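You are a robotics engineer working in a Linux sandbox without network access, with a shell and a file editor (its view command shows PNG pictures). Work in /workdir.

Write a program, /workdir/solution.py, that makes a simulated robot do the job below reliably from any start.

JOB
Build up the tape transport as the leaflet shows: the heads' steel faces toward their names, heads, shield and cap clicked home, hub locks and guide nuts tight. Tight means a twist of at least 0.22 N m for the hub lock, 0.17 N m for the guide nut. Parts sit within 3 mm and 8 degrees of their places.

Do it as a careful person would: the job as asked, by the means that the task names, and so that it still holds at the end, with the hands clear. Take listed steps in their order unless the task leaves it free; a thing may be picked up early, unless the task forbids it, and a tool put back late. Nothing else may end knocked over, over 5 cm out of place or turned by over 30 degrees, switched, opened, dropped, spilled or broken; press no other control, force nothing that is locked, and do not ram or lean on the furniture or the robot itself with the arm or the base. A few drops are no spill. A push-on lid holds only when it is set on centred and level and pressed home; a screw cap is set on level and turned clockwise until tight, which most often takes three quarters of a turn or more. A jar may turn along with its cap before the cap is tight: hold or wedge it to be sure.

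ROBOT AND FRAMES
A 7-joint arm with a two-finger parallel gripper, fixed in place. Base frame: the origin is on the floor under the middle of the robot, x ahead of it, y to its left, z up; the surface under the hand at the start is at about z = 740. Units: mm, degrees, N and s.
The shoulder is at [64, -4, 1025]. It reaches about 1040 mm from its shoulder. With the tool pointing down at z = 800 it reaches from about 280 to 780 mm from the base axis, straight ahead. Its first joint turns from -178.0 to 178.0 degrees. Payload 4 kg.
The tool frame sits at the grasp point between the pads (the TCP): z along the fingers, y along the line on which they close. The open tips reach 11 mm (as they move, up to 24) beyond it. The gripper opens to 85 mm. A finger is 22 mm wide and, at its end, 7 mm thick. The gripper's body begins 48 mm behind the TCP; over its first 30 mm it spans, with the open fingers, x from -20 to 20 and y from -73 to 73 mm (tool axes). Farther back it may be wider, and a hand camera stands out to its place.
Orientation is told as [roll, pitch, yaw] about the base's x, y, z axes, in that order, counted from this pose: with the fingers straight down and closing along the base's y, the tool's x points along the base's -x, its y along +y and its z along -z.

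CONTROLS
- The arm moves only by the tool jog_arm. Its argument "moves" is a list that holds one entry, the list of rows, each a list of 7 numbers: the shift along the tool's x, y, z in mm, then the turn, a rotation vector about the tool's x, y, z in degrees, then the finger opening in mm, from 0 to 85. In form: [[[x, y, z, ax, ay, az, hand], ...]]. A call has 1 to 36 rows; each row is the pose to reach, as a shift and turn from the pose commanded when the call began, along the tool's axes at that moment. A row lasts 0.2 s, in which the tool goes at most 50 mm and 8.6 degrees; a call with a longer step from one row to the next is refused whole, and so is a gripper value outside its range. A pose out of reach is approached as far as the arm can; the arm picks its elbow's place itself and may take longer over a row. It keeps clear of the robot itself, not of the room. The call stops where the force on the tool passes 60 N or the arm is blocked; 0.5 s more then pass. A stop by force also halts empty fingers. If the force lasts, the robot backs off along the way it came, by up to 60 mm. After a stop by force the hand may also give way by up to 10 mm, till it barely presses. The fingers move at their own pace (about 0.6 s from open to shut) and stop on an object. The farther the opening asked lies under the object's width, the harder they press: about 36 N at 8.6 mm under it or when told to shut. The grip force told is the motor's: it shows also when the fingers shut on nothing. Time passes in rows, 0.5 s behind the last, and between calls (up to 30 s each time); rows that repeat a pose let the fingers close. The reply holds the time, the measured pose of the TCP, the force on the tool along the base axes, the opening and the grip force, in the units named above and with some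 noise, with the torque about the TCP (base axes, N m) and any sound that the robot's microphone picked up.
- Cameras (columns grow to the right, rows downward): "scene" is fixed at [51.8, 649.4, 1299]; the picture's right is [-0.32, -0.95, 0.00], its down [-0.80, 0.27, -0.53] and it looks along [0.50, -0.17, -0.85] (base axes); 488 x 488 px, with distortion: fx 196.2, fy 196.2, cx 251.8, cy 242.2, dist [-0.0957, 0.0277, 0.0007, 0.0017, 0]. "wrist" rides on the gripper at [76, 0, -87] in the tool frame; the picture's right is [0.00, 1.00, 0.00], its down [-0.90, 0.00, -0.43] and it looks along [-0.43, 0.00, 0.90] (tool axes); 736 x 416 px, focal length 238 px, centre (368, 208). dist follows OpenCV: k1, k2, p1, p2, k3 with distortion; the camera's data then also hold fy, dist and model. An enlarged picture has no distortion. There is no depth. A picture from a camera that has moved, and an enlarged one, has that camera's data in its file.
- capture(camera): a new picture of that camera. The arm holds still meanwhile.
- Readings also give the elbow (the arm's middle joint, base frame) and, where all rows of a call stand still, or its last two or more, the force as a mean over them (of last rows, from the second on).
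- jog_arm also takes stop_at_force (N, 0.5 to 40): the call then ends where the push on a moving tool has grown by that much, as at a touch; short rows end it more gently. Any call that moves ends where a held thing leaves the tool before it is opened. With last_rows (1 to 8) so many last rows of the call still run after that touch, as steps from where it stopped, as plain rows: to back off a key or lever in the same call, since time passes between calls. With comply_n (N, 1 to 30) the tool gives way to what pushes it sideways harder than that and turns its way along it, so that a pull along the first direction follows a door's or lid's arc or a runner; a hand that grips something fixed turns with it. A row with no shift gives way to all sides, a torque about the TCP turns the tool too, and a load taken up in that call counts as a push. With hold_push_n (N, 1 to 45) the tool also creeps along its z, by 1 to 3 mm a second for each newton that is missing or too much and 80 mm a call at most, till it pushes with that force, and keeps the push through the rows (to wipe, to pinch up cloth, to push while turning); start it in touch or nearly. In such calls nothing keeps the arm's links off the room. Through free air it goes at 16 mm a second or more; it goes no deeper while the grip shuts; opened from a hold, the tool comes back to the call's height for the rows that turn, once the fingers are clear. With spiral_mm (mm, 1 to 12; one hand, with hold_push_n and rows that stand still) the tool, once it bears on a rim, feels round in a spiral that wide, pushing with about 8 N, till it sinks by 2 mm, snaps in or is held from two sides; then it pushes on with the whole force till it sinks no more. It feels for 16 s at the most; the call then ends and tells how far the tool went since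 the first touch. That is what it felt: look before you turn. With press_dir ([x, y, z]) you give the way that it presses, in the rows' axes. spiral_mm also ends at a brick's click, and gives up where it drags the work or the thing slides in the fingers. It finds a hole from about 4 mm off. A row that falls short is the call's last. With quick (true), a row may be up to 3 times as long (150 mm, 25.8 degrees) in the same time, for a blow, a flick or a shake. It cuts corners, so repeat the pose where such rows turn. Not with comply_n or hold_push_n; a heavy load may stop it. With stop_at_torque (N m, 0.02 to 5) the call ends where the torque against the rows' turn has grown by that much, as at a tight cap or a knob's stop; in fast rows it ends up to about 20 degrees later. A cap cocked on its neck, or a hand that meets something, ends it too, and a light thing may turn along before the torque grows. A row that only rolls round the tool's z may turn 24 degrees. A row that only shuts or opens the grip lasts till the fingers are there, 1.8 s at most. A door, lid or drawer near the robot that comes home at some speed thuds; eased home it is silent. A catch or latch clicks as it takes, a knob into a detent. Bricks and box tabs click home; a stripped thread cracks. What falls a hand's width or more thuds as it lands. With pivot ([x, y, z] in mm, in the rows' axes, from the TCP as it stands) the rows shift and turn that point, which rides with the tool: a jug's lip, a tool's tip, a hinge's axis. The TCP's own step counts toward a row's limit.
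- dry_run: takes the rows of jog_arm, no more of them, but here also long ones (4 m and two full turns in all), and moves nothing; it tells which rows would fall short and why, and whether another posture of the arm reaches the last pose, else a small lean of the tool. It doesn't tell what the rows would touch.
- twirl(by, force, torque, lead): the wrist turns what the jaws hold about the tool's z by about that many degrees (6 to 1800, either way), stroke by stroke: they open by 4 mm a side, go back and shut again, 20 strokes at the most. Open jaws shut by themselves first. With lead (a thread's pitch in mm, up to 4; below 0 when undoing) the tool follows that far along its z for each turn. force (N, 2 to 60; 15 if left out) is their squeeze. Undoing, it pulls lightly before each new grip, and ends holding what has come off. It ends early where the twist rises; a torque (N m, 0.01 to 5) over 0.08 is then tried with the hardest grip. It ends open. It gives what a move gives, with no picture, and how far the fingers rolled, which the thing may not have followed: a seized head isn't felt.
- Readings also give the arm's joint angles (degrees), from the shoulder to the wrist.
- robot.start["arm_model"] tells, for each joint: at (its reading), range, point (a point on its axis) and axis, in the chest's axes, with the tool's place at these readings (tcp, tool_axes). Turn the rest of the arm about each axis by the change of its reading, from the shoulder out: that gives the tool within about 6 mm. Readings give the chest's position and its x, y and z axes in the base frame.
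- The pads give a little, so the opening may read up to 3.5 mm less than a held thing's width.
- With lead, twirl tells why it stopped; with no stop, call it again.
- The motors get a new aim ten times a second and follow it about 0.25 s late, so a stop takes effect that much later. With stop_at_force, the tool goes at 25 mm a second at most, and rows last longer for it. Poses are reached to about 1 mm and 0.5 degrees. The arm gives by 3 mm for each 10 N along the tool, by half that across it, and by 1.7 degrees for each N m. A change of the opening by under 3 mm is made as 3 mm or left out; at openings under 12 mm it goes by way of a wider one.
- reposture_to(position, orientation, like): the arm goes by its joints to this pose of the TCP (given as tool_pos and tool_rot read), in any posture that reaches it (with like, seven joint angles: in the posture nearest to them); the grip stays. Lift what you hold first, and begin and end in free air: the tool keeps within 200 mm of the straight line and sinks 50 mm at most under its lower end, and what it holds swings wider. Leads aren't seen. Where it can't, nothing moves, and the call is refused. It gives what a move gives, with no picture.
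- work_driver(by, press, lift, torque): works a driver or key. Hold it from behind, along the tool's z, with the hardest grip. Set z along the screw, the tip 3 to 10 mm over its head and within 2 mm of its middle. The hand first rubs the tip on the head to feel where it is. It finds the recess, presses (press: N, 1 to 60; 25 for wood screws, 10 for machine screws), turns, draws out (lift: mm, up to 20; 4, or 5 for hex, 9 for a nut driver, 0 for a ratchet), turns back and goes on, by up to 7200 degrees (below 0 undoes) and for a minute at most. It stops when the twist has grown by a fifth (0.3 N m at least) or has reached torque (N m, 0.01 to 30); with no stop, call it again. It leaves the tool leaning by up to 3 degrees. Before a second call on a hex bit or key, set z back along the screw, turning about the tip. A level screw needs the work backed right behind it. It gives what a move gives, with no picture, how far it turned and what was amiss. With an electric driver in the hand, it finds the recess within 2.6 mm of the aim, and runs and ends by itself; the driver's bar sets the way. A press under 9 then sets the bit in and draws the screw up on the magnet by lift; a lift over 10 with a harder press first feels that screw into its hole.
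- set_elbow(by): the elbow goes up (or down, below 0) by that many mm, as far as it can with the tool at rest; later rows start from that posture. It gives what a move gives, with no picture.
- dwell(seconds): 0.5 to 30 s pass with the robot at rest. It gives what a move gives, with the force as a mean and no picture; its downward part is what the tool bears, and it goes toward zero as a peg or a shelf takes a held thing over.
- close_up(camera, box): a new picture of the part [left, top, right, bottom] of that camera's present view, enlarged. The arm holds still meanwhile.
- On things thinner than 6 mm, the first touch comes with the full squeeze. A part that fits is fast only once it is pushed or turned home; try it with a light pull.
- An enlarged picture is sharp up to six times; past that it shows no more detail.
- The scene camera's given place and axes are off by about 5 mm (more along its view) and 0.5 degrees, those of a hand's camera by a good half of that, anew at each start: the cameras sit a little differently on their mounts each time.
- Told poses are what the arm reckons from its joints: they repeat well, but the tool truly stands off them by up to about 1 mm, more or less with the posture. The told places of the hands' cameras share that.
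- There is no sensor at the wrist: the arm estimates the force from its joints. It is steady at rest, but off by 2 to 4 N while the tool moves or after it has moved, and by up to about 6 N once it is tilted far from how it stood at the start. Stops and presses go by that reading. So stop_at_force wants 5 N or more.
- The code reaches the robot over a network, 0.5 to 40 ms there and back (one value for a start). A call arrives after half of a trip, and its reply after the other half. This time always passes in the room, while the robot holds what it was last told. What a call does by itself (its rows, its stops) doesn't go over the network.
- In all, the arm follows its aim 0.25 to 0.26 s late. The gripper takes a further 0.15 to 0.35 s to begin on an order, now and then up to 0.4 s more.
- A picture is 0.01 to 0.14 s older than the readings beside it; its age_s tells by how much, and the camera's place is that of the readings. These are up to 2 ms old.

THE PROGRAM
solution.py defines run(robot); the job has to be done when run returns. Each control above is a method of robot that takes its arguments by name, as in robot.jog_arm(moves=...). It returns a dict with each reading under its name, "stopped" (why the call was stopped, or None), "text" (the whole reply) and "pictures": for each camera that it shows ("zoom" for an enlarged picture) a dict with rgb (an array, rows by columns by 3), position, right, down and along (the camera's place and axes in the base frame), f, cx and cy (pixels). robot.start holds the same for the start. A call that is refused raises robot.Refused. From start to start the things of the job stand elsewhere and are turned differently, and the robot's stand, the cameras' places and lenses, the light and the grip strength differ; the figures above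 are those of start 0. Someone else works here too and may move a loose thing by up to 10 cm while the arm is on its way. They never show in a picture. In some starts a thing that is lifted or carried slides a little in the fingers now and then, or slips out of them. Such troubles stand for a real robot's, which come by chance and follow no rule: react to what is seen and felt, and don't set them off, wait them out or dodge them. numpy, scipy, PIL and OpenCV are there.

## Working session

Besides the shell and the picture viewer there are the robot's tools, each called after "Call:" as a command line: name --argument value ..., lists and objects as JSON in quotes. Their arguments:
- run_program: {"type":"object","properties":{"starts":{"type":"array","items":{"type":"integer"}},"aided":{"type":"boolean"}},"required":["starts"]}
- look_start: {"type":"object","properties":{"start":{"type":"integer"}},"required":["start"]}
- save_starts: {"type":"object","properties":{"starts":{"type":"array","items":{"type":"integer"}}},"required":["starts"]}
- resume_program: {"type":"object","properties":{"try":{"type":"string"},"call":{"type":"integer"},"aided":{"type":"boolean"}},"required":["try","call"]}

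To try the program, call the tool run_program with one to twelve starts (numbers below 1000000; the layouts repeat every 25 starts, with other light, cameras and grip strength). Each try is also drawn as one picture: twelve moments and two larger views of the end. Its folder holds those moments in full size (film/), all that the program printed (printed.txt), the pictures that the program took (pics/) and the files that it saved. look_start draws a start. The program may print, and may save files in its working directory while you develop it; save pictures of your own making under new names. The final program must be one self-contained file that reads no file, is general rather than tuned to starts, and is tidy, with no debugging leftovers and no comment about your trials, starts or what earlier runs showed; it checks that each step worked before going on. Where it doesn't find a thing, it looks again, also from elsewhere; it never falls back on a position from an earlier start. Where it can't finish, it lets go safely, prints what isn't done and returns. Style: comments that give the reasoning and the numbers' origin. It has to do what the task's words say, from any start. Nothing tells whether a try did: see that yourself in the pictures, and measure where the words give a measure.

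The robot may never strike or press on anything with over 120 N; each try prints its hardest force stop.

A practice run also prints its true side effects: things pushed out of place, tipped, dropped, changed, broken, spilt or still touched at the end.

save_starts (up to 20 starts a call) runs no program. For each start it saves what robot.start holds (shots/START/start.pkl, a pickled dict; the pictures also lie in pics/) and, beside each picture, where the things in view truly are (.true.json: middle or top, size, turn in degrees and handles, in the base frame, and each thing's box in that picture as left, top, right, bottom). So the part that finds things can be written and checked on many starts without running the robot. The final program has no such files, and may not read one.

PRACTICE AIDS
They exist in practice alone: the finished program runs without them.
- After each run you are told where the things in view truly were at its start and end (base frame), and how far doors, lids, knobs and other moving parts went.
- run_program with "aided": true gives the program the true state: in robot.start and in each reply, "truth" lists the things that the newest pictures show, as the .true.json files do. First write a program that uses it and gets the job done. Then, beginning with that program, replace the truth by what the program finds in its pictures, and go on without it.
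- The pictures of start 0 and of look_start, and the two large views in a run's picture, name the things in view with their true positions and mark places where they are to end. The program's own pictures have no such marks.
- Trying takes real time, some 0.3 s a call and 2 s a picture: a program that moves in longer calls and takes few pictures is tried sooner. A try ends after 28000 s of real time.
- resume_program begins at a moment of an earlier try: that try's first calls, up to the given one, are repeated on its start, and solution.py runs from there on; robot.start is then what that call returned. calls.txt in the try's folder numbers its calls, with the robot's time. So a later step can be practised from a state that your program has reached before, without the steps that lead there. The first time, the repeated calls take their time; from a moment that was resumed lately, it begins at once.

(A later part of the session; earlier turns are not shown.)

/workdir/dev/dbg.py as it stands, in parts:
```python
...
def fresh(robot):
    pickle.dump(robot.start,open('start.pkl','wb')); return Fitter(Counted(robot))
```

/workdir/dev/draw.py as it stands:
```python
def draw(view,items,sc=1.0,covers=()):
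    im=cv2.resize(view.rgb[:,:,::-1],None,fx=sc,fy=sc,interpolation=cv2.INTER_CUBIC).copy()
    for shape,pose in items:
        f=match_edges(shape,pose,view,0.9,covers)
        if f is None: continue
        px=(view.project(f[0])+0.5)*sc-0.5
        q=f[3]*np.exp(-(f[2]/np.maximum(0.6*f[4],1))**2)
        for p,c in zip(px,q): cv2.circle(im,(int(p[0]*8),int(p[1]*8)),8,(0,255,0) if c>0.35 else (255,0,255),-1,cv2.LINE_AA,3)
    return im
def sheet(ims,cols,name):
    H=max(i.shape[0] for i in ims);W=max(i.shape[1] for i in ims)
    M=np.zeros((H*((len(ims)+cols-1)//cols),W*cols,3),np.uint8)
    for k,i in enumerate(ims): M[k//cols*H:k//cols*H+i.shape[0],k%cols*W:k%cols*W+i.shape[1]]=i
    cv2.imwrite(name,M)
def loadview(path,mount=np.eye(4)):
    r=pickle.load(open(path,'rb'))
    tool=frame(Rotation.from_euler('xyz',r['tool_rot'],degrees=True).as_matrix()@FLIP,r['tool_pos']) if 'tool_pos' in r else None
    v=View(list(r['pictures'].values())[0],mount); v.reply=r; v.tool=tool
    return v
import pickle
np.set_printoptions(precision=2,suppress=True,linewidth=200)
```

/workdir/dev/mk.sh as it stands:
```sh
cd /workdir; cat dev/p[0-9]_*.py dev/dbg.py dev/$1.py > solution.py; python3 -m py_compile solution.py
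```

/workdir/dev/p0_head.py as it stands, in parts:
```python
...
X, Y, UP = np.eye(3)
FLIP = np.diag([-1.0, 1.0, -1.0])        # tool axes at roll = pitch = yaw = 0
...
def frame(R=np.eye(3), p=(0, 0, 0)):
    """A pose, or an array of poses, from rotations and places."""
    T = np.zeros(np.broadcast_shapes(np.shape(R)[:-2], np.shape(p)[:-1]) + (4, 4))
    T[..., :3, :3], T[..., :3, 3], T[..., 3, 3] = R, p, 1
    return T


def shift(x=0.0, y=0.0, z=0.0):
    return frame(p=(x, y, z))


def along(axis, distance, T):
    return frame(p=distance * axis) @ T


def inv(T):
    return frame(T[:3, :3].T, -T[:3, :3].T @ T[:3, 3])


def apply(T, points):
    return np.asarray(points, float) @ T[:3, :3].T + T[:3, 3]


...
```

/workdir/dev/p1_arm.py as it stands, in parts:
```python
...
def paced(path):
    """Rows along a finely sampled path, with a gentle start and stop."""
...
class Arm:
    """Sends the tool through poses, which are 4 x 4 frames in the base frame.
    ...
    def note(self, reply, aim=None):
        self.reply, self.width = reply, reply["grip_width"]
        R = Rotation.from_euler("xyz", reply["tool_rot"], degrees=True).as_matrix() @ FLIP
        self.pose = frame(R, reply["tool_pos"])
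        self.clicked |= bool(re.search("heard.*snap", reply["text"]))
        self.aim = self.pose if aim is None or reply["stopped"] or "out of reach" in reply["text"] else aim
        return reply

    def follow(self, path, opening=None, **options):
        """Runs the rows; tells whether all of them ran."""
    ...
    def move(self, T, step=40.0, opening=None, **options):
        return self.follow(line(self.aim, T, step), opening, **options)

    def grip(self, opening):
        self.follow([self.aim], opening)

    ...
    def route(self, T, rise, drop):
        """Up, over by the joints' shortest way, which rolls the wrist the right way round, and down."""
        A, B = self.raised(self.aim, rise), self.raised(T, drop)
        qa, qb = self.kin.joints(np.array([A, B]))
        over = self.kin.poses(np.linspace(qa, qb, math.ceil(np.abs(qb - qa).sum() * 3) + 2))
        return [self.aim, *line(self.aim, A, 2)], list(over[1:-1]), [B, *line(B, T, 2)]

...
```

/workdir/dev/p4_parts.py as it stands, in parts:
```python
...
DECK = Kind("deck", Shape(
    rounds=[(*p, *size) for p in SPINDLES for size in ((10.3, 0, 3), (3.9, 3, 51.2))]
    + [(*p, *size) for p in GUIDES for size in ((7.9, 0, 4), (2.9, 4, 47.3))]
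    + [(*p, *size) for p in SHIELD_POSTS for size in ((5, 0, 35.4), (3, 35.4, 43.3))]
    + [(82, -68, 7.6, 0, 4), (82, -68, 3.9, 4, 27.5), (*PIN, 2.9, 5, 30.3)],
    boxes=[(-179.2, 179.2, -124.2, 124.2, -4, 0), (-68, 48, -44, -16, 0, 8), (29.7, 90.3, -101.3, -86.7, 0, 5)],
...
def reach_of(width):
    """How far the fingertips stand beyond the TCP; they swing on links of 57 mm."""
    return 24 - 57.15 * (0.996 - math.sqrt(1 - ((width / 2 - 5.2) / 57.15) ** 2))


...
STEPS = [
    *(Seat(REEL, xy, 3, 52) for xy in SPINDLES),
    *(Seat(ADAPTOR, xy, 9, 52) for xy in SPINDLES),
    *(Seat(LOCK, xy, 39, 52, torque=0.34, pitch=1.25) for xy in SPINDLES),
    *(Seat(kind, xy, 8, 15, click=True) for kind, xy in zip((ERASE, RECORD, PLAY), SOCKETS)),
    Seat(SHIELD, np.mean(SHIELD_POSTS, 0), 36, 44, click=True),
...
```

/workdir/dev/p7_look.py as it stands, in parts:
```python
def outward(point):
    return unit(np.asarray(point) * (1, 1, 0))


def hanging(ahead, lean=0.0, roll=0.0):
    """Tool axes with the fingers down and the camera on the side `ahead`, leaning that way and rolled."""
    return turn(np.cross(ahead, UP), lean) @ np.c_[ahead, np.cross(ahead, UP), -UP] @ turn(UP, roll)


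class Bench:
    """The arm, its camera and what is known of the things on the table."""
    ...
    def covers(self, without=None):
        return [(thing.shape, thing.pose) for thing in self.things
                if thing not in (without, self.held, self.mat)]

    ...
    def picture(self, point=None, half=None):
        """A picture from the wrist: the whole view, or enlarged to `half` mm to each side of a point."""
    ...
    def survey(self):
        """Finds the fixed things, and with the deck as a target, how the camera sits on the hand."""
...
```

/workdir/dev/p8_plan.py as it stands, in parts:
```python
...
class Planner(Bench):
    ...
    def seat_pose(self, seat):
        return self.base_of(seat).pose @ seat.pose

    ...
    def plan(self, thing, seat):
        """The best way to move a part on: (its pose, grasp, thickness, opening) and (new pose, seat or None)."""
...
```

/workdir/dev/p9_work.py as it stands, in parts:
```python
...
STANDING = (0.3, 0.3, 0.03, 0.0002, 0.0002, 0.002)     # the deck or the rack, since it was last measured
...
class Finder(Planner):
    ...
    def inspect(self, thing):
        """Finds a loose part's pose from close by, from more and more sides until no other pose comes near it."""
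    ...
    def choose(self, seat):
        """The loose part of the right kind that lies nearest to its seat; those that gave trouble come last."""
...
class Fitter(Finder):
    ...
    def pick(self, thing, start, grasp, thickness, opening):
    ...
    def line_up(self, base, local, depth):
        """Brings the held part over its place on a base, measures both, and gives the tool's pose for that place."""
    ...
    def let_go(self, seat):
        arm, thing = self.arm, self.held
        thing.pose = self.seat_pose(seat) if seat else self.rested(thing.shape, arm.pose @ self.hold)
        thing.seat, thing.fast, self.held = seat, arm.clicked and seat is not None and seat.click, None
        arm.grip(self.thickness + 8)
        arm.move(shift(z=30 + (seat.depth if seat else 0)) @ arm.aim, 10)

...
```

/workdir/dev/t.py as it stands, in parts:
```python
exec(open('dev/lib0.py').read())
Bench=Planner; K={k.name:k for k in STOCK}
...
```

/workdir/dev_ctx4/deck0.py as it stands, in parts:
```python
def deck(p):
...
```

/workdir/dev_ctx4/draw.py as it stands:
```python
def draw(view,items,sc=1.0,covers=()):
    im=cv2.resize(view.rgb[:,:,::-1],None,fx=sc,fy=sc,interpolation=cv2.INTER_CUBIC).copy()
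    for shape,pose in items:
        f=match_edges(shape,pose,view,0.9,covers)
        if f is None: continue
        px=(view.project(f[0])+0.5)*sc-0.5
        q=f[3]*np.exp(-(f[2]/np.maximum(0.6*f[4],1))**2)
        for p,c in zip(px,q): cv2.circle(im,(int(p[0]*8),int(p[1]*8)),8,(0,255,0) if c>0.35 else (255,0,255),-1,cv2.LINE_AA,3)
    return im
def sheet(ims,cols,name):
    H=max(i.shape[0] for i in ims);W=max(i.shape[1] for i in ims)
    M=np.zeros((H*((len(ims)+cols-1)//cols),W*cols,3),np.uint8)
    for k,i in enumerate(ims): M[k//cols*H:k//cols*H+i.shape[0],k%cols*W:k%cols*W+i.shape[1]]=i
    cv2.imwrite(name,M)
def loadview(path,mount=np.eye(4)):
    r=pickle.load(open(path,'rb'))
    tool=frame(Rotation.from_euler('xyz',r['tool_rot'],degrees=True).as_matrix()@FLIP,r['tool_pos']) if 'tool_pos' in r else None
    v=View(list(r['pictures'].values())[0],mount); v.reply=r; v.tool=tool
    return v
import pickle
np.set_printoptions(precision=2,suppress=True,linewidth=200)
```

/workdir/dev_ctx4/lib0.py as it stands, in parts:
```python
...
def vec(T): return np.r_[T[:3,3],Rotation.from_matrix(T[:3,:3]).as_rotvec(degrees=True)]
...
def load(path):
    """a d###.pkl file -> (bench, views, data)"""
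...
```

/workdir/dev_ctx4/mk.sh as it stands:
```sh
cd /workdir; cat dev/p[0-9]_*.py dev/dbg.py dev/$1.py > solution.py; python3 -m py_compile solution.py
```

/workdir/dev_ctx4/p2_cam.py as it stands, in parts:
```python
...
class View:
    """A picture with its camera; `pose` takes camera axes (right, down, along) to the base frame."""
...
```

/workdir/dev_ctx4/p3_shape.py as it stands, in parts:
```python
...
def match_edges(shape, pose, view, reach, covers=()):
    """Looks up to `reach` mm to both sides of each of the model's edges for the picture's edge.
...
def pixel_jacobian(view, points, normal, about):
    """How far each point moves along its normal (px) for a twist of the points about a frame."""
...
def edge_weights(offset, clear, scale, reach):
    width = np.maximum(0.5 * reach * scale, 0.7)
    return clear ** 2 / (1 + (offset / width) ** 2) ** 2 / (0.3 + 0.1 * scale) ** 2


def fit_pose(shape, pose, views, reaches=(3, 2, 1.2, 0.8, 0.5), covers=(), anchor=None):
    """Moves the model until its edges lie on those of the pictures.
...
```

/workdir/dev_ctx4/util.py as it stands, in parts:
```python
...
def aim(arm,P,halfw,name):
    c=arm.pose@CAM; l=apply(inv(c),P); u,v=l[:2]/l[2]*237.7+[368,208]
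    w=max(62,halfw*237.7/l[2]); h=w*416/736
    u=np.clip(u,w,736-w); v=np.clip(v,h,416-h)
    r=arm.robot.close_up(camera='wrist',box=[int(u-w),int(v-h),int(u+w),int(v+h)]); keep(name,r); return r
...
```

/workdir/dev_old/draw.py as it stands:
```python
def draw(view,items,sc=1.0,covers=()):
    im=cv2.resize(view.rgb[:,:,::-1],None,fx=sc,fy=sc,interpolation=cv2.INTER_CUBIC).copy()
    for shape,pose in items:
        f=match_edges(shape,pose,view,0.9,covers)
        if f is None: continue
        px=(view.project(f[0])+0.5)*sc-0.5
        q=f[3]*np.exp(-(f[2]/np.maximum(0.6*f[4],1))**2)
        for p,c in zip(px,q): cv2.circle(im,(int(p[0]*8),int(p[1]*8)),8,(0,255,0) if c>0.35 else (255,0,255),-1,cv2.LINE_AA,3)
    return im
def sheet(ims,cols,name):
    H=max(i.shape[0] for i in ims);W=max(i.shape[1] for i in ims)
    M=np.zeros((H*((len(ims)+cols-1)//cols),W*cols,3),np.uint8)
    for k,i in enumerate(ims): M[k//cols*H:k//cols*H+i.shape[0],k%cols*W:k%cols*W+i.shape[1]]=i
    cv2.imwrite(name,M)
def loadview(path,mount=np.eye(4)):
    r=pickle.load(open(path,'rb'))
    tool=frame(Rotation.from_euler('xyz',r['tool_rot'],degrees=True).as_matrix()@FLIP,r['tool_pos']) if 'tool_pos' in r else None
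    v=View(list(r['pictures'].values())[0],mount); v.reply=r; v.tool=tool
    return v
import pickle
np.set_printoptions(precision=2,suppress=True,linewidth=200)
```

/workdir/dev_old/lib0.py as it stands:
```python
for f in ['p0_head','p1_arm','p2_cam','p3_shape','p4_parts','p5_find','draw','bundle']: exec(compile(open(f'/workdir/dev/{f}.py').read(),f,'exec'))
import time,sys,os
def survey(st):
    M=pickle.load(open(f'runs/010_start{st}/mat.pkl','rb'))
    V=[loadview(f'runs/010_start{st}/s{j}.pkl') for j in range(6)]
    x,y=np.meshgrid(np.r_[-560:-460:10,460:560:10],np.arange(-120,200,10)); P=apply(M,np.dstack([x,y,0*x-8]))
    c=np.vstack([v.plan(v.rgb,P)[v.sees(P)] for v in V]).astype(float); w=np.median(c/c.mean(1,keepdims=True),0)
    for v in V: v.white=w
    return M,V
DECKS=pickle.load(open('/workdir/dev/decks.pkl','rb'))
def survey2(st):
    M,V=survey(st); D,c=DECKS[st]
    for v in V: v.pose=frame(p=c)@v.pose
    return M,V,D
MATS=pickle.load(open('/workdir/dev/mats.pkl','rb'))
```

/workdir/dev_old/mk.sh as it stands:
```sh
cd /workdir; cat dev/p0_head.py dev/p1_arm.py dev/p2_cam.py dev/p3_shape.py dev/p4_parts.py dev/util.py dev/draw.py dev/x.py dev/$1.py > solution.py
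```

View /workdir/view/a.jpg

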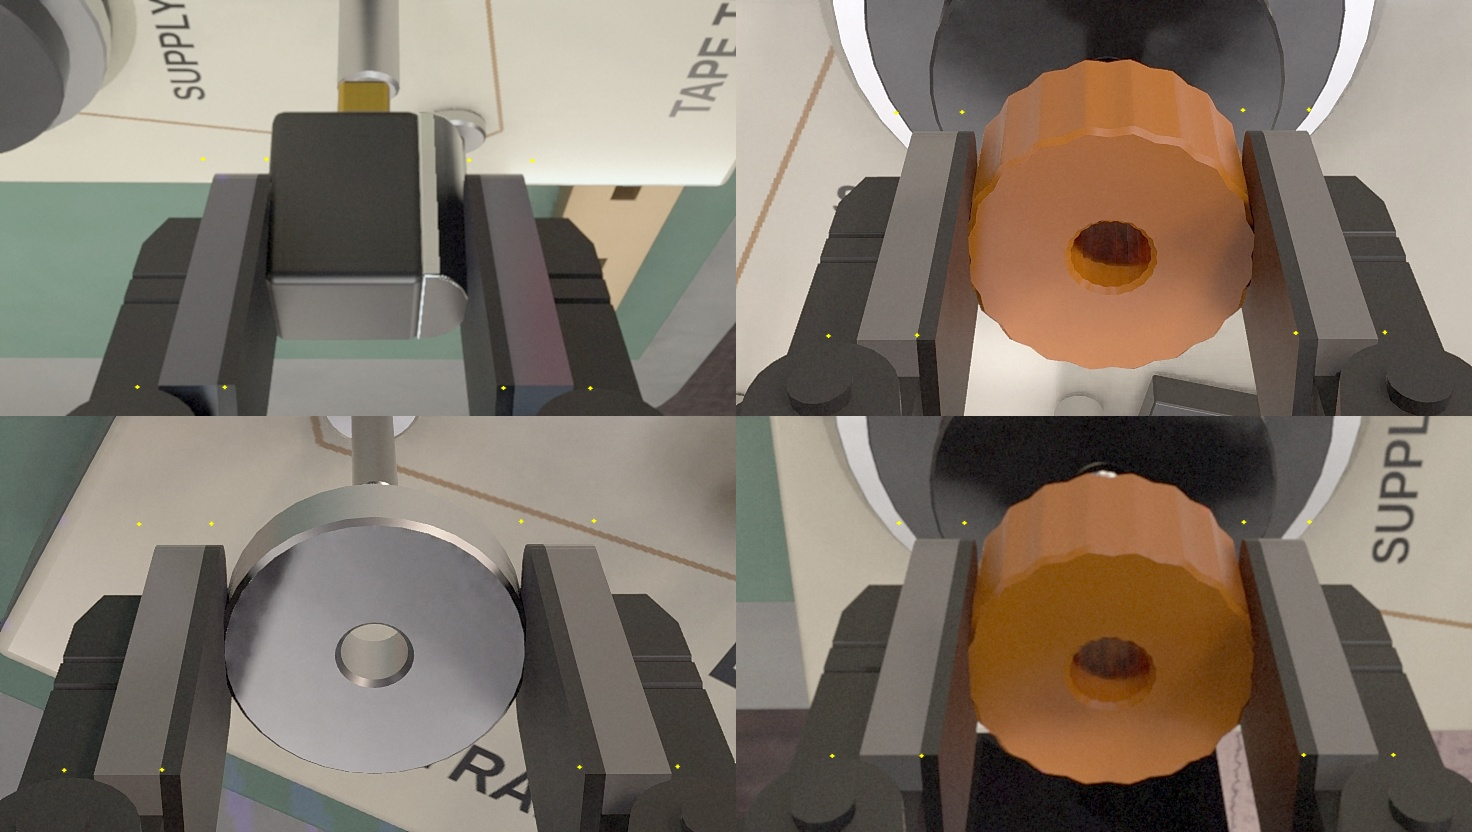

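```bash
cd /workdir; cat > dev/e11.py <<'EOF'
def run(robot):
    arm=Arm(robot)
    for w in (85,50,31,22,12,0):
        arm.move(frame(FLIP,(330,640,790)),opening=w); arm.grip(w)
        cv2.imwrite(f'tip{w}.png',robot.close_up(camera='wrist',box=[230,130,506,286])['pictures']['zoom']['rgb'][:,:,::-1])
        arm.move(frame(FLIP,(330,640,748+reach_of(w)+4)),3)
        for k in range(14):
            arm.follow([shift(z=-1)@arm.aim]*4)
            print(w,arm.width,round(arm.aim[2,3]-748,1),round(arm.pose[2,3]-748,1),arm.reply['force'],round(reach_of(w),1))
            if arm.reply['force'][2]>9: break
        arm.move(frame(FLIP,(330,640,790)),5)
EOF
python3 - <<'EOF'
import json
for t in json.load(open('/workdir/shots/0/pics/000_scene.true.json'))['things']: print({k:v for k,v in t.items() if k!='box'})
EOF
```

```text
{'name': 'transport deck', 'centre': [389.0, 375.0, 794.0], 'size': [360.0, 250.0, 92.0], 'yaw': -45.0, 'tilt': 0, 'foot_top_z': [748.0, 840.0]}
{'name': 'reel table', 'centre': [276.0, 622.0, 758.0], 'size': [90.0, 90.0, 20.0], 'yaw': -45.0, 'tilt': 0, 'foot_top_z': [748.0, 768.0]}
{'name': 'hub adaptor', 'centre': [186.0, 725.0, 763.0], 'size': [76.0, 76.0, 30.0], 'yaw': 64.0, 'tilt': 0, 'foot_top_z': [748.0, 778.0]}
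{'name': 'guide flange', 'centre': [214.0, 521.0, 752.0], 'size': [32.0, 32.0, 8.0], 'yaw': -33.0, 'tilt': 0, 'foot_top_z': [748.0, 756.0]}
{'name': 'guide flange', 'centre': [178.0, 595.0, 752.0], 'size': [32.0, 32.0, 8.0], 'yaw': -45.0, 'tilt': 0, 'foot_top_z': [748.0, 756.0]}
{'name': 'guide sleeve', 'centre': [143.0, 517.0, 756.0], 'size': [21.0, 20.0, 16.0], 'yaw': 53.0, 'tilt': 0, 'foot_top_z': [748.0, 764.0]}
{'name': 'reel table', 'centre': [636.0, 262.0, 758.0], 'size': [90.0, 90.0, 20.0], 'yaw': -45.0, 'tilt': 0, 'foot_top_z': [748.0, 768.0]}
{'name': 'hub adaptor', 'centre': [719.0, 179.0, 763.0], 'size': [76.0, 76.0, 30.0], 'yaw': -45.0, 'tilt': 0, 'foot_top_z': [748.0, 778.0]}
{'name': 'guide flange', 'centre': [744.0, 322.0, 744.0], 'size': [32.0, 32.0, 8.0], 'yaw': 88.0, 'tilt': 0, 'foot_top_z': [740.0, 748.0]}
{'name': 'guide flange', 'centre': [576.0, 130.0, 752.0], 'size': [32.0, 32.0, 8.0], 'yaw': 172.0, 'tilt': 0, 'foot_top_z': [748.0, 756.0]}
{'name': 'guide sleeve', 'centre': [771.0, 274.0, 748.0], 'size': [21.0, 20.0, 16.0], 'yaw': -89.0, 'tilt': 0, 'foot_top_z': [740.0, 756.0]}
{'name': 'pinch roller', 'centre': [636.0, 97.0, 756.0], 'size': [36.0, 35.0, 16.0], 'yaw': -109.0, 'tilt': 0, 'foot_top_z': [748.0, 764.0]}
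{'name': 'hub lock', 'centre': [141.0, 637.0, 756.0], 'size': [32.0, 30.0, 16.0], 'yaw': -75.0, 'tilt': 0, 'foot_top_z': [748.0, 764.0]}
{'name': 'guide nut', 'centre': [18.0, 602.0, 754.0], 'size': [25.0, 24.0, 13.0], 'yaw': -110.0, 'tilt': 0, 'foot_top_z': [748.0, 761.0]}
{'name': 'hub lock', 'centre': [713.0, 78.0, 756.0], 'size': [32.0, 30.0, 16.0], 'yaw': -19.0, 'tilt': 0, 'foot_top_z': [748.0, 764.0]}
{'name': 'guide nut', 'centre': [787.0, 143.0, 752.0], 'size': [25.0, 24.0, 13.0], 'yaw': -101.0, 'tilt': 32, 'foot_top_z': [737.0, 766.0]}
```

```bash
cd /workdir; cat > dev/e11.py <<'EOF'
def run(robot):
    arm=Arm(robot)
    for w in (85,50,31,12):
        arm.move(frame(FLIP,(428,414,850)),opening=w); arm.grip(w); arm.follow([arm.aim]*3)
        arm.move(frame(FLIP,(428,414,788+reach_of(w)+3)),3)
        s=''
        for k in range(14):
            arm.follow([shift(z=-1)@arm.aim]*4)
            s+=f" ({arm.aim[2,3]-788:.1f} {arm.pose[2,3]-788:.1f} {arm.reply['force'][2]})"
            if arm.reply['force'][2]>9: break
        print(w,arm.width,round(reach_of(w),1),s)
        arm.move(frame(FLIP,(428,414,850)),5)
EOF
cp solution.py dev/last_solution.py; sh dev/mk.sh e11
```

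```text
(no output)
```

Call:
run_program --starts '[0]'

```text
start 0: the program ran to its end; ended at 86 s after 58 calls; force stops 0; side effects: none; picture: runs/035_start0/film.png
truly, at the start (base frame, mm): transport deck middle [389.0, 375.0, 794.0], turned -45.0 degrees; reel table middle [276.0, 622.0, 758.0], turned -45.0 degrees; hub adaptor middle [186.0, 725.0, 763.0], turned 64.0 degrees; guide flange middle [214.0, 521.0, 752.0], turned -33.0 degrees; guide flange middle [178.0, 595.0, 752.0], turned -45.0 degrees; guide sleeve middle [143.0, 517.0, 756.0], turned 53.0 degrees; reel table middle [636.0, 262.0, 758.0], turned -45.0 degrees; hub adaptor middle [719.0, 179.0, 763.0], turned -45.0 degrees; guide flange middle [744.0, 322.0, 744.0], turned 88.0 degrees; guide flange middle [576.0, 130.0, 752.0], turned 172.0 degrees; guide sleeve middle [771.0, 274.0, 748.0], turned -89.0 degrees; pinch roller middle [636.0, 97.0, 756.0], turned -109.0 degrees; hub lock middle [141.0, 637.0, 756.0], turned -75.0 degrees; guide nut middle [18.0, 602.0, 754.0], turned -110.0 degrees; hub lock middle [713.0, 78.0, 756.0], turned -19.0 degrees; guide nut middle [787.0, 143.0, 752.0], turned -101.0 degrees
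truly, at the end (base frame, mm): transport deck middle [389.0, 375.0, 794.0], turned -45.0 degrees; reel table middle [276.0, 622.0, 758.0], turned -45.0 degrees; hub adaptor middle [186.0, 725.0, 763.0], turned 64.0 degrees; guide flange middle [214.0, 521.0, 752.0], turned -33.0 degrees; guide flange middle [178.0, 595.0, 752.0], turned -45.0 degrees; guide sleeve middle [143.0, 517.0, 756.0], turned 53.0 degrees; guide flange middle [744.0, 322.0, 744.0], turned 88.0 degrees; guide flange middle [576.0, 130.0, 752.0], turned 172.0 degrees; guide sleeve middle [771.0, 274.0, 748.0], turned -89.0 degrees; pinch roller middle [636.0, 97.0, 756.0], turned -109.0 degrees; hub lock middle [141.0, 637.0, 756.0], turned -75.0 degrees; guide nut middle [18.0, 602.0, 754.0], turned -110.0 degrees; hub lock middle [713.0, 78.0, 756.0], turned -19.0 degrees; black erase head middle [52.0, 678.0, 752.0], turned 116.0 degrees; red record head middle [323.0, 188.0, 752.0], turned -145.0 degrees; green play head middle [117.0, 570.0, 758.0], turned 170.0 degrees
85 85.7 10.4  (12.4 12.4 0.1) (11.4 11.4 0.6) (10.4 11.1 1.0) (9.4 10.9 2.5) (8.4 10.8 4.3) (7.4 10.7 6.1) (6.4 10.6 7.9) (5.4 10.6 9.6)
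50 50.9 20.7  (22.7 22.7 0.4) (21.7 21.5 -0.1) (20.7 21.0 0.4) (19.7 20.8 2.0) (18.7 20.7 3.9) (17.7 20.6 5.4) (16.7 20.4 7.0) (15.7 20.4 7.0) (14.7 20.3 8.6) (13.7 20.3 10.3)
31 31.7 23.3  (25.3 25.3 0.1) (24.3 24.3 0.7) (23.3 23.7 0.4) (22.3 23.5 2.3) (21.3 23.3 4.3) (20.3 23.3 5.7) (19.3 23.2 7.8) (18.3 23.0 9.0) (17.3 23.0 8.9) (16.3 23.0 10.5)
12 12.5 24.2  (26.2 26.4 0.5) (25.2 25.4 0.1) (24.2 24.4 -0.5) (23.2 24.2 1.5) (22.2 24.1 3.2) (21.2 24.0 4.6) (20.2 23.9 6.6) (19.2 23.9 7.9) (18.2 23.9 7.9) (17.2 23.9 9.5)
```

```bash
cd /workdir; cat > dev/x.py <<'EOF'
exec(open('dev/lib0.py').read())
for run in sys.argv[1:]:
  print(run)
  for f in sorted(glob.glob(f'runs/{run}/d*_locate.pkl'))[:20]:
    b,V,D=load(f)
    if not b.held or len(V)<2: continue
    H=D['views'][0]['hand']; part=H@b.hold; deck=D['pose']
    if np.linalg.norm(deck[:3,3]-b.deck.pose[:3,3])>10: continue
    for v in V: v.covers.append((b.held.shape,part))
    s=f'{f[-14:-11]} {b.held.kind.name[:9]:9s}'
    x=H[:3,0]*(1,1,0); x/=np.linalg.norm(x); y=np.cross(x,(0,0,1))
    seat=apply(inv(deck),part[:3,3]); seat[2]=45; seat=apply(deck,seat)
    # residual of near edges, in mm along tool x, y
    for R in (40,90):
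        A=np.zeros((2,2)); g=np.zeros(2); n=0
        for v in V:
            m=match_edges(DECK.shape,deck,v,1.5,b.covers(b.deck))
            if m is None: continue
            p,nr,off,cl,sc,_=m; k=np.hypot(*(p-seat)[:,:2].T)<R
            J=pixel_jacobian(v,p,nr,frame(np.c_[x,y,-UP],seat))[:,:2]; w=edge_weights(off,cl,sc,1.5)*k
            A+=J.T@(J*w[:,None]); g+=J.T@(w*off); n+=(cl[k]>.5).sum()
        s+=f' near{R} {np.linalg.solve(A+np.eye(2)*3,g)} n={n}'
    free=fit_pose(DECK.shape,deck,V,(1.2,.8,.5,.5),b.covers(b.deck))
    d=apply(free@inv(deck),seat)-seat; r=Rotation.from_matrix(free[:3,:3]@deck[:3,:3].T).as_rotvec(degrees=True)
    print(s,' free',np.array([d@x,d@y,d[2]]),np.array([r@x,r@y,r[2]]))
EOF
python3 dev/x.py 032_start0 034_start1 034_start2
```

```text
032_start0
005 reel tabl near40 [0. 0.] n=0 near90 [ 0.02 -0.01] n=186  free [0.07 0.16 0.48] [ 0.01  0.02 -0.01]
010 reel tabl near40 [0. 0.] n=0 near90 [0.02 0.05] n=197  free [-0.03  0.01  0.46] [0.13 0.14 0.01]
015 hub adapt near40 [0. 0.] n=0 near90 [0.   0.02] n=160  free [ 0.1  -0.18  0.25] [-0.24 -0.09  0.  ]
020 hub adapt near40 [0. 0.] n=0 near90 [0.01 0.06] n=209  free [-0.08  0.09  0.35] [ 0.16  0.14 -0.  ]
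025 hub lock  near40 [0. 0.] n=0 near90 [0.02 0.  ] n=201  free [0.07 0.1  0.05] [ 0.06 -0.06 -0.01]
032 hub lock  near40 [0. 0.] n=0 near90 [0.02 0.03] n=207  free [ 0.    0.03 -0.12] [ 0.   -0.03 -0.01]
039 erase hea near40 [0.15 0.05] n=136 near90 [0.05 0.03] n=275  free [-0.36  0.21 -0.7 ] [ 0.23 -0.16 -0.13]
044 record he near40 [-0.08 -0.02] n=78 near90 [0.02 0.  ] n=300  free [ 0.04 -0.01 -0.1 ] [-0.01 -0.03  0.  ]
034_start1
005 reel tabl near40 [0. 0.] n=0 near90 [ 0.08 -0.01] n=194  free [0.06 0.21 0.74] [-0.    0.1  -0.04]
010 reel tabl near40 [0. 0.] n=0 near90 [0.01 0.07] n=206  free [-0.17  0.23  0.14] [ 0.19  0.23 -0.04]
015 hub adapt near40 [0. 0.] n=0 near90 [-0.06 -0.03] n=156  free [-0.47 -0.58  1.  ] [-0.39  0.3  -0.07]
020 hub adapt near40 [0. 0.] n=0 near90 [-0.03  0.09] n=213  free [-0.15  0.77 -0.23] [ 0.47 -0.   -0.14]
025 hub lock  near40 [0. 0.] n=0 near90 [ 0.03 -0.07] n=204  free [-0.2  -0.    0.43] [-0.1   0.28 -0.  ]
030 hub lock  near40 [0. 0.] n=0 near90 [-0.    0.08] n=204  free [-0.16  0.08  0.16] [ 0.11  0.22 -0.  ]
039 erase hea near40 [0.12 0.04] n=138 near90 [0.03 0.02] n=285  free [-0.41  0.11 -0.71] [ 0.09 -0.14 -0.1 ]
053 record he near40 [-0.06  0.04] n=152 near90 [-0.06 -0.05] n=451  free [-0.19 -0.13  0.02] [-0.15  0.33  0.07]
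064 play head near40 [-0.07  0.01] n=95 near90 [-0.06 -0.  ] n=207  free [ 0.    0.13 -0.72] [0.22 0.21 0.01]
069 shield    near40 [-0.48 -0.11] n=40 near90 [-0.11 -0.02] n=168  free [-0.25  0.28 -0.39] [ 0.24 -0.01  0.01]
074 guide fla near40 [-0.03  0.03] n=103 near90 [0.02 0.01] n=291  free [-0.3  -0.22  0.55] [-0.22  0.39  0.05]
079 guide fla near40 [ 0.17 -0.04] n=83 near90 [ 0.08 -0.01] n=254  free [-0.31  0.09  0.47] [0.17 0.62 0.01]
084 guide sle near40 [0.1  0.06] n=77 near90 [0.06 0.01] n=243  free [-0.39 -0.3   0.95] [-0.3   0.57  0.08]
089 guide sle near40 [-0.77 -0.08] n=49 near90 [-0.1  0. ] n=271  free [ 0.1  -0.31  0.15] [-0.23  0.01  0.06]
094 guide fla near40 [0.06 0.02] n=46 near90 [0.04 0.03] n=235  free [-0.37 -0.19  0.67] [-0.21  0.49  0.05]
099 guide fla near40 [ 0.23 -0.05] n=22 near90 [ 0.17 -0.03] n=204  free [-0.5   0.19  0.32] [ 0.24  0.69 -0.02]
106 guide nut near40 [0.14 0.08] n=48 near90 [0.07 0.03] n=219  free [-0.26 -0.14  0.84] [-0.2   0.48  0.03]
115 guide nut near40 [ 0. -0.] n=2 near90 [ 0.02 -0.02] n=174  free [-0.24  0.29 -0.55] [ 0.38  0.04 -0.11]
120 pinch rol near40 [-0.11  0.09] n=181 near90 [-0.04  0.08] n=299  free [-0.73  0.25 -0.33] [ 0.27  0.5  -0.1 ]
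122 pinch rol near40 [-0.11  0.05] n=181 near90 [-0.03  0.05] n=301  free [-0.58  0.22 -0.34] [ 0.3   0.38 -0.13]
034_start2
005 reel tabl near40 [0. 0.] n=0 near90 [-0.11 -0.01] n=119  free [-0.14  0.25  0.11] [ 0.21  0.26 -0.05]
010 reel tabl near40 [0. 0.] n=0 near90 [-0.02  0.02] n=124  free [-0.39 -0.37 -0.31] [-0.33  0.48  0.06]
015 hub adapt near40 [0. 0.] n=0 near90 [-0.05  0.2 ] n=110  free [ 0.01  0.79 -0.07] [ 0.42  0.05 -0.08]
020 hub adapt near40 [0. 0.] n=0 near90 [ 0.03 -0.05] n=101  free [-0.17 -0.07  0.23] [-0.01  0.22  0.04]
025 hub lock  near40 [0. 0.] n=0 near90 [-0.09  0.  ] n=164  free [-0.37  0.4   0.46] [0.25 0.08 0.07]
027 hub lock  near40 [0. 0.] n=0 near90 [-0.2 -0. ] n=157  free [-0.19  0.37  0.39] [0.24 0.07 0.01]
032 hub lock  near40 [0. 0.] n=0 near90 [ 0.04 -0.01] n=135  free [-0.01  0.18  0.26] [ 0.11  0.01 -0.  ]
040 erase hea near40 [0.07 0.02] n=140 near90 [-0.05  0.01] n=265  free [-0.11 -0.01 -0.28] [-0.06 -0.05 -0.04]
049 record he near40 [-0.01 -0.  ] n=93 near90 [-0.1  -0.02] n=299  free [-0.11 -0.02 -0.21] [-0.08 -0.12 -0.05]
051 record he near40 [-0.    0.03] n=93 near90 [-0.09  0.01] n=290  free [-0.13  0.05 -0.32] [-0.06 -0.12 -0.06]
```

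```bash
cd /workdir; cat > dev/e11.py <<'EOF'
def run(robot):
    b=fresh(robot); b.survey(); arm=b.arm
    for seat in (STEPS[0],STEPS[10],STEPS[11]):
        th=b.choose(seat); b.inspect(th); taking,(pose,_)=b.plan(th,seat); b.pick(th,*taking)
        local=inv(b.deck.pose)@pose; depth=seat.mouth-local[2,3]
        h0=b.hold.copy(); tool=b.line_up(b.deck,local,depth); axis=b.deck.pose[:3,2]; R=tool[:3,:3]; S=b.seat_pose(seat)[:3,3]
        print(th.kind.name,'hold change',(b.hold-h0)[:3,3])
        def look(tag):
            arm.follow([arm.aim]*2)
            v=b.picture(S,190); cov=b.covers(b.deck); g=b.deck.pose
            p=fit_pose(DECK.shape,g,[v],(2,1.2,.8,.5),cov,(g,g,STANDING)); f=fit_pose(DECK.shape,p,[v],(1.2,.8,.5,.5),cov)
            v.covers.pop(); k=arm.pose@b.hold; q=fit_pose(th.shape,k,[v],(1.5,.9,.5),b.covers(),(k,arm.pose,(1,1,.02,.001,.01,.002)))
            print(' ',tag,'tool',(arm.pose-tool)[:3,3]@R,'seat',(apply(p,seat.pose[:3,3])-S)@R,'free',(apply(f,seat.pose[:3,3])-S)@R,Rotation.from_matrix(f[:3,:3]@g[:3,:3].T).as_rotvec(degrees=True)@R,'hold',(q-k)[:3,3]@R,arm.reply['force'])
        for h in (depth+100,depth+50,depth+12,depth+4):
            arm.move(along(axis,h,tool),10); look(h)
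        for k in range(3): arm.move(along(axis,12,tool),1.3,stop_at_force=9)
        look('on')
        c=frame(tool[:3,:3],arm.pose[:3,3]); s=''
        for d in ((1,0),(-1,0),(0,1),(0,-1)):
            for r in (1,2,3):
                arm.follow([c@shift(d[0]*r,d[1]*r)]*3); s+=f' {(arm.pose-tool)[:3,3]@R[:,:2]}{np.array(arm.reply["force"])@R[:,:2]}'
            s+='\n'; arm.follow([c]*2)
        print(s)
        arm.move(along(axis,3,c),2,stop_at_force=9); b.let_go(seat)
EOF
sh dev/mk.sh e11
```

```text
(no output)
```

Call:
run_program --starts '[1]'

```text
start 1: the program crashed; ended at 234 s after 151 calls; force stops 0; side effects: none; picture: runs/036_start1/film.png
truly, at the start (base frame, mm): transport deck middle [490.0, 40.0, 794.0], turned -90.0 degrees; reel table middle [585.0, 295.0, 758.0], turned -90.0 degrees; hub adaptor middle [555.0, 491.0, 761.0], turned -99.0 degrees; guide flange middle [497.0, 275.0, 752.0], turned -90.0 degrees; guide flange middle [459.0, 370.0, 752.0], turned 44.0 degrees; guide sleeve middle [439.0, 310.0, 756.0], turned -90.0 degrees; reel table middle [585.0, -215.0, 758.0], turned -90.0 degrees; hub adaptor middle [585.0, -332.0, 763.0], turned -90.0 degrees; guide flange middle [450.0, -182.0, 752.0], turned 138.0 degrees; guide flange middle [423.0, -451.0, 744.0], turned -46.0 degrees; guide sleeve middle [573.0, -421.0, 750.0], turned -175.0 degrees; pinch roller middle [439.0, -240.0, 756.0], turned -20.0 degrees; hub lock middle [346.0, 479.0, 756.0], turned 153.0 degrees; guide nut middle [458.0, 479.0, 754.0], turned -93.0 degrees; hub lock middle [506.0, -246.0, 756.0], turned 88.0 degrees; guide nut middle [657.0, -329.0, 750.0], turned -76.0 degrees
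truly, at the end (base frame, mm): transport deck middle [490.0, 40.0, 794.0], turned -90.0 degrees; reel table middle [556.0, 140.0, 801.0], turned -104.0 degrees; hub adaptor middle [555.0, 491.0, 761.0], turned -99.0 degrees; guide flange middle [440.0, 188.0, 796.0], turned -90.0 degrees; guide flange middle [459.0, 370.0, 752.0], turned 44.0 degrees; guide sleeve middle [439.0, 310.0, 756.0], turned -90.0 degrees; reel table middle [585.0, -215.0, 758.0], turned -90.0 degrees; hub adaptor middle [585.0, -332.0, 763.0], turned -90.0 degrees; guide flange middle [449.0, -181.0, 752.0], turned 155.0 degrees; pinch roller middle [439.0, -240.0, 756.0], turned -20.0 degrees; hub lock middle [346.0, 479.0, 756.0], turned 153.0 degrees; guide nut middle [458.0, 479.0, 754.0], turned -93.0 degrees; hub lock middle [506.0, -246.0, 756.0], turned 88.0 degrees; black erase head middle [522.0, 401.0, 758.0], turned -120.0 degrees; red record head middle [411.0, 255.0, 758.0], turned -9.0 degrees; green play head middle [619.0, 419.0, 758.0], turned 122.0 degrees
17  0.03] hold [0.02 0.08 0.01] [-0.9, -0.7, -0.7]
  on tool [  0.19  -0.35 -12.38] seat [ 0.03  0.14 -0.07] free [ 0.05  0.39 -0.69] [-0.01  0.44  0.04] hold [-0.    0.05  0.  ] [-0.9, 0.3, -1.2]
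 [-0.65  0.44][-3.22  0.8 ] [-0.55  0.46][-5.2   0.48] [-0.46  0.49][-6.71  1.12]
 [-0.98  0.14][-0.69  1.78] [-1.08  0.12][0.75 1.44] [-1.08  0.12][1.28 1.38]
 [-0.31  0.73][-2.32 -1.03] [-0.27  0.95][-3.32 -2.33] [-0.54  1.19][-2.74 -3.73]
 [-0.55  0.05][-2.06  2.25] [-0.55  0.05][-2.23  4.06] [-0.52 -0.05][-2.25  4.16]

guide flange hold change [-1.19  0.65 -0.01]
  143.9999999999999 tool [   0.6    -0.82 -144.14] seat [-0.03  0.17 -0.03] free [-0.02  0.11 -0.22] [-0.27  0.15 -0.06] hold [0.3  0.12 0.  ] [-1.5, -0.8, -0.3]
  93.99999999999989 tool [  0.65  -0.68 -94.14] seat [ 0.02  0.02 -0.04] free [ 0.15  0.   -0.9 ] [ 0.02  0.28 -0.07] hold [ 0.17  0.22 -0.  ] [-0.6, -2.5, 0.8]
  55.999999999999886 tool [  0.38  -0.78 -56.04] seat [-0.16 -0.29 -0.02] free [-0.11 -0.31 -0.09] [-0.26  0.38 -0.09] hold [0.09 0.19 0.  ] [-1.0, 0.6, 0.9]
  47.999999999999886 tool [  0.73  -0.75 -48.44] seat [-0.14 -0.13 -0.02] free [-0.06 -0.17 -0.39] [-0.23  0.39 -0.07] hold [ 0.1   0.25 -0.  ] [-0.9, -0.1, 0.7]
  on tool [ -0.25  -0.6  -12.14] seat [ 0.14 -0.37  0.  ] free [ 0.1  -0.41  0.11] [-0.21  0.4  -0.1 ] hold [0.37 0.04 0.  ] [-2.5, -2.1, -1.0]
 [-0.77  0.17][-4.68  1.12] [-0.63  0.13][-6.13  1.45] [-0.27  0.11][-7.85  0.81]
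 [-0.84 -0.1 ][-1.23  1.36] [-1.13  0.19][1.47 0.26] [-1.27  0.23][2.5  1.08]
 [-0.51  0.32][-3.05  0.1 ] [-0.7   0.66][-2.01 -1.5 ] [-0.8   0.84][-2.71 -3.51]
 [-0.95  0.29][-2.58  2.9 ] [-1.03  0.02][-2.11  4.09] [-1.11 -0.03][-3.2  6. ]

Traceback (most recent call last):
  File "solution.py", line 1823, in run
    h0=b.hold.copy(); tool=b.line_up(b.deck,local,depth); axis=b.deck.pose[:3,2]; R=tool[:3,:3]; S=b.seat_pose(seat)[:3,3]
                           ~~~~~~~~~^^^^^^^^^^^^^^^^^^^^
  File "solution.py", line 1570, in line_up
    self.travel(hover, least_rise=max(0, hover[2, 3] - arm.aim[2, 3]))
    ~~~~~~~~~~~^^^^^^^^^^^^^^^^^^^^^^^^^^^^^^^^^^^^^^^^^^^^^^^^^^^^^^^
  File "solution.py", line 1087, in travel
    raise Setback("the hand was stopped on its way", arm.pose[:3, 3])
<run_path>.Setback: the hand was stopped on its way
```

```bash
cd /workdir; cat runs/036_start1/printed.txt
```

```text
reel table hold change [-0.5   0.75  0.01]
  149.0 tool [   1.43   -0.79 -149.  ] seat [ 0.02  0.28 -0.03] free [ 0.02  0.6  -1.42] [0.18 0.06 0.05] hold [0.44 0.05 0.01] [-0.6, 0.2, -2.7]
  99.0 tool [  1.3   -0.79 -98.98] seat [ 0.04  0.26 -0.03] free [ 0.04  0.6  -1.22] [0.15 0.15 0.06] hold [0.15 0.04 0.01] [-1.0, -0.9, -1.5]
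  61.0 tool [  1.1   -0.85 -61.78] seat [-0.05  0.05 -0.07] free [ 0.04  0.34 -1.03] [0.01 0.17 0.05] hold [-0.02  0.06  0.01] [-0.6, -0.1, -0.7]
  53.0 tool [  0.62  -0.19 -53.16] seat [-0.02  0.4  -0.07] free [ 0.02  0.54 -0.64] [-0.    0.17  0.03] hold [0.02 0.08 0.01] [-0.9, -0.7, -0.7]
  on tool [  0.19  -0.35 -12.38] seat [ 0.03  0.14 -0.07] free [ 0.05  0.39 -0.69] [-0.01  0.44  0.04] hold [-0.    0.05  0.  ] [-0.9, 0.3, -1.2]
 [-0.65  0.44][-3.22  0.8 ] [-0.55  0.46][-5.2   0.48] [-0.46  0.49][-6.71  1.12]
 [-0.98  0.14][-0.69  1.78] [-1.08  0.12][0.75 1.44] [-1.08  0.12][1.28 1.38]
 [-0.31  0.73][-2.32 -1.03] [-0.27  0.95][-3.32 -2.33] [-0.54  1.19][-2.74 -3.73]
 [-0.55  0.05][-2.06  2.25] [-0.55  0.05][-2.23  4.06] [-0.52 -0.05][-2.25  4.16]

guide flange hold change [-1.19  0.65 -0.01]
  143.9999999999999 tool [   0.6    -0.82 -144.14] seat [-0.03  0.17 -0.03] free [-0.02  0.11 -0.22] [-0.27  0.15 -0.06] hold [0.3  0.12 0.  ] [-1.5, -0.8, -0.3]
  93.99999999999989 tool [  0.65  -0.68 -94.14] seat [ 0.02  0.02 -0.04] free [ 0.15  0.   -0.9 ] [ 0.02  0.28 -0.07] hold [ 0.17  0.22 -0.  ] [-0.6, -2.5, 0.8]
  55.999999999999886 tool [  0.38  -0.78 -56.04] seat [-0.16 -0.29 -0.02] free [-0.11 -0.31 -0.09] [-0.26  0.38 -0.09] hold [0.09 0.19 0.  ] [-1.0, 0.6, 0.9]
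  47.999999999999886 tool [  0.73  -0.75 -48.44] seat [-0.14 -0.13 -0.02] free [-0.06 -0.17 -0.39] [-0.23  0.39 -0.07] hold [ 0.1   0.25 -0.  ] [-0.9, -0.1, 0.7]
  on tool [ -0.25  -0.6  -12.14] seat [ 0.14 -0.37  0.  ] free [ 0.1  -0.41  0.11] [-0.21  0.4  -0.1 ] hold [0.37 0.04 0.  ] [-2.5, -2.1, -1.0]
 [-0.77  0.17][-4.68  1.12] [-0.63  0.13][-6.13  1.45] [-0.27  0.11][-7.85  0.81]
 [-0.84 -0.1 ][-1.23  1.36] [-1.13  0.19][1.47 0.26] [-1.27  0.23][2.5  1.08]
 [-0.51  0.32][-3.05  0.1 ] [-0.7   0.66][-2.01 -1.5 ] [-0.8   0.84][-2.71 -3.51]
 [-0.95  0.29][-2.58  2.9 ] [-1.03  0.02][-2.11  4.09] [-1.11 -0.03][-3.2  6. ]

Traceback (most recent call last):
  File "solution.py", line 1823, in run
    h0=b.hold.copy(); tool=b.line_up(b.deck,local,depth); axis=b.deck.pose[:3,2]; R=tool[:3,:3]; S=b.seat_pose(seat)[:3,3]
                           ~~~~~~~~~^^^^^^^^^^^^^^^^^^^^
  File "solution.py", line 1570, in line_up
    self.travel(hover, least_rise=max(0, hover[2, 3] - arm.aim[2, 3]))
    ~~~~~~~~~~~^^^^^^^^^^^^^^^^^^^^^^^^^^^^^^^^^^^^^^^^^^^^^^^^^^^^^^^
  File "solution.py", line 1087, in travel
    raise Setback("the hand was stopped on its way", arm.pose[:3, 3])
<run_path>.Setback: the hand was stopped on its way
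```

```bash
cd /workdir; cat > dev/x.py <<'EOF'
exec(open('dev/lib0.py').read())
for st in range(0,20):
    class R: start=pickle.load(open(f'shots/{st}/start.pkl','rb'))
    b=Bench(R); p=R.start['pictures']['wrist']
    print(st,vec(b.camera),R.start['tool_pos'],R.start['tool_rot'],np.array(R.start['arm_model']['tcp'])+R.start['chest position']-R.start['tool_pos'],p['f'],p.get('age_s'))
print(R.start.keys(), p.keys())
EOF
python3 dev/x.py; tail -3 runs/036_start1/calls.txt | cut -c1-300; tail -4 runs/036_start1/log.txt
```

```text
0 [ 76.5   -0.01 -87.2  -19.99 -19.98  88.42] [419.3, 317.6, 1024.2] [0.1, 0.0, -0.2] [-0.3  0.   0.4] 237.7 0.084
1 [ 76.1    0.51 -87.04 -20.   -20.05  88.36] [490.1, -116.4, 1040.8] [-0.1, 0.2, 0.2] [0.  0.3 0. ] 237.7 0.016
2 [ 76.05   0.48 -86.73 -20.01 -20.01  88.35] [70.5, 453.9, 1004.1] [-0.1, -0.1, 0.1] [ 0.2  0.  -0.3] 237.7 0.098
3 [ 76.3    0.5  -87.2  -20.1  -20.06  88.33] [417.7, 192.7, 1043.8] [0.0, 0.0, 0.0] [-0.1 -0.1  0.2] 237.7 0.108
4 [ 76.6    0.55 -87.   -20.   -19.96  88.38] [351.8, 295.0, 1011.0] [-0.1, 0.0, 0.0] [0. 0. 0.] 237.7 0.045
5 [ 76.    -0.2  -87.   -20.07 -20.06  88.32] [86.1, 366.2, 1102.7] [0.0, 0.0, 0.0] [ 0.  -0.1  0.1] 237.7 0.019
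6 [ 76.5   -0.57 -87.4  -20.01 -19.86  88.35] [448.3, 101.1, 1080.6] [0.0, 0.0, 0.1] [-0.2 -0.2  0.2] 237.7 0.03
7 [ 75.9    0.2  -87.1  -20.04 -19.95  88.41] [167.8, 427.8, 1066.9] [0.0, 0.0, 0.0] [ 0.2  0.1 -0.1] 237.7 0.017
8 [ 75.5   -0.07 -87.1  -19.89 -19.88  88.33] [340.9, 308.4, 1042.9] [0.0, 0.0, 0.1] [ 0.2 -0.1 -0. ] 237.7 0.021
9 [ 75.8   -0.08 -87.1  -20.03 -20.14  88.34] [262.3, 422.2, 1017.7] [0.1, 0.0, -0.1] [0.3 0.  0. ] 237.7 0.035
10 [ 76.     0.   -87.   -20.03 -20.1   88.4 ] [273.5, 364.1, 1086.6] [0.0, 0.0, 0.0] [0.  0.2 0.2] 237.7 0.026
11 [ 76.4   -0.3  -87.   -19.99 -20.    88.42] [458.6, 291.6, 1034.9] [0.0, 0.0, 0.0] [-0.1 -0.1  0.2] 237.7 0.036
12 [ 76.25  -0.33 -86.83 -19.93 -19.94  88.43] [241.3, 391.4, 1091.0] [0.0, -0.1, -0.1] [-0.   0.   0.1] 237.7 0.09
13 [ 76.25  -0.2  -86.93 -19.85 -20.06  88.38] [480.0, 42.3, 1088.5] [0.0, -0.1, 0.0] [ 0.  -0.1  0. ] 237.7 0.033
14 [ 76.15   0.3  -87.63 -19.98 -19.95  88.4 ] [466.4, 18.1, 1048.8] [0.0, -0.1, 0.0] [-0.3 -0.2  0.3] 237.7 0.029
15 [ 75.85   0.   -86.93 -19.98 -20.02  88.45] [267.4, 373.7, 1018.8] [0.0, -0.1, 0.0] [ 0.4 -0.1  0.1] 237.7 0.046
16 [ 76.4   -0.52 -86.87 -19.99 -19.94  88.4 ] [453.8, 169.6, 1031.3] [-0.1, -0.2, 0.4] [0. 0. 0.] 237.7 0.025
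17 [ 76.1   -0.1  -87.   -20.04 -20.    88.26] [290.7, 362.5, 1108.9] [0.0, 0.0, 0.0] [ 0.  -0.2  0. ] 237.7 0.02
18 [ 76.5    0.4  -87.1  -20.03 -19.97  88.33] [336.0, 314.0, 1083.2] [0.0, 0.0, 0.0] [-0.1  0.   0. ] 237.7 0.025
19 [ 76.85   0.1  -87.13 -20.03 -20.01  88.39] [479.8, 256.1, 1063.1] [0.0, -0.1, 0.0] [0. 0. 0.] 237.7 0.034
dict_keys(['stopped', 'text', 'time', 'tool_pos', 'tool_rot', 'force', 'torque', 'grip_width', 'gripper_force', 'joint angles', 'elbow', 'chest position', 'chest axes', 'pictures', 'arm_model']) dict_keys(['position', 'right', 'down', 'along', 'f', 'cx', 'cy', 'age_s', 'rgb'])
149 231.1 s jog_arm
150 232.7 s jog_arm
151 233.9 s jog_arm
  plan c=1.0 lean 0/0 t=32 open=47 to deck hold [  0.    0.   24.8   0.  180.    0. ]
  last 0.81/0.78 [-0.1   0.17 -0.  ] d011_last
  down [ 0.13  0.8  -0.   -0.11 -0.1   0.19] t=230 call=148 F=[-1.8  0.4  1.1] w=47.1 
  grip 32 t=231 call=149 F=[-1.7  0.4  1.2] w=31.9  28.7
```

```bash
cd /workdir; cat > dev/e11.py <<'EOF'
def run(robot):
    arm=Arm(robot); first=True
    for p,lean,roll in (((490,40,950),0,0),((490,40,850),0,0),((490,140,850),0,0),((590,140,850),0,0),((590,140,850),0,90),((590,140,850),0,-90),((590,140,850),25,0),((400,-200,850),0,0),((700,-200,850),0,0),((400,400,850),0,0)):
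        T=frame(hanging(outward(p),lean,roll),p); u,o,d=arm.route(T,30,30); arm.follow(paced(u+o+d)+[T]); a=arm.pose
        out=''
        for k in range(2):
            r=robot.capture(camera='wrist'); v=View(r['pictures']['wrist'])
            if first: print(r.keys(),r['text'],r['pictures']['wrist']['right']); first=False
            arm.note(robot.dwell(seconds=1),arm.aim)
            out+=f' cam {vec(inv(arm.pose)@v.told)[:3]} moved {(arm.pose-a)[:3,3]}'
        print(p,lean,roll,out,'aim',(arm.pose-arm.aim)[:3,3])
EOF
sh dev/mk.sh e11
```

```text
(no output)
```

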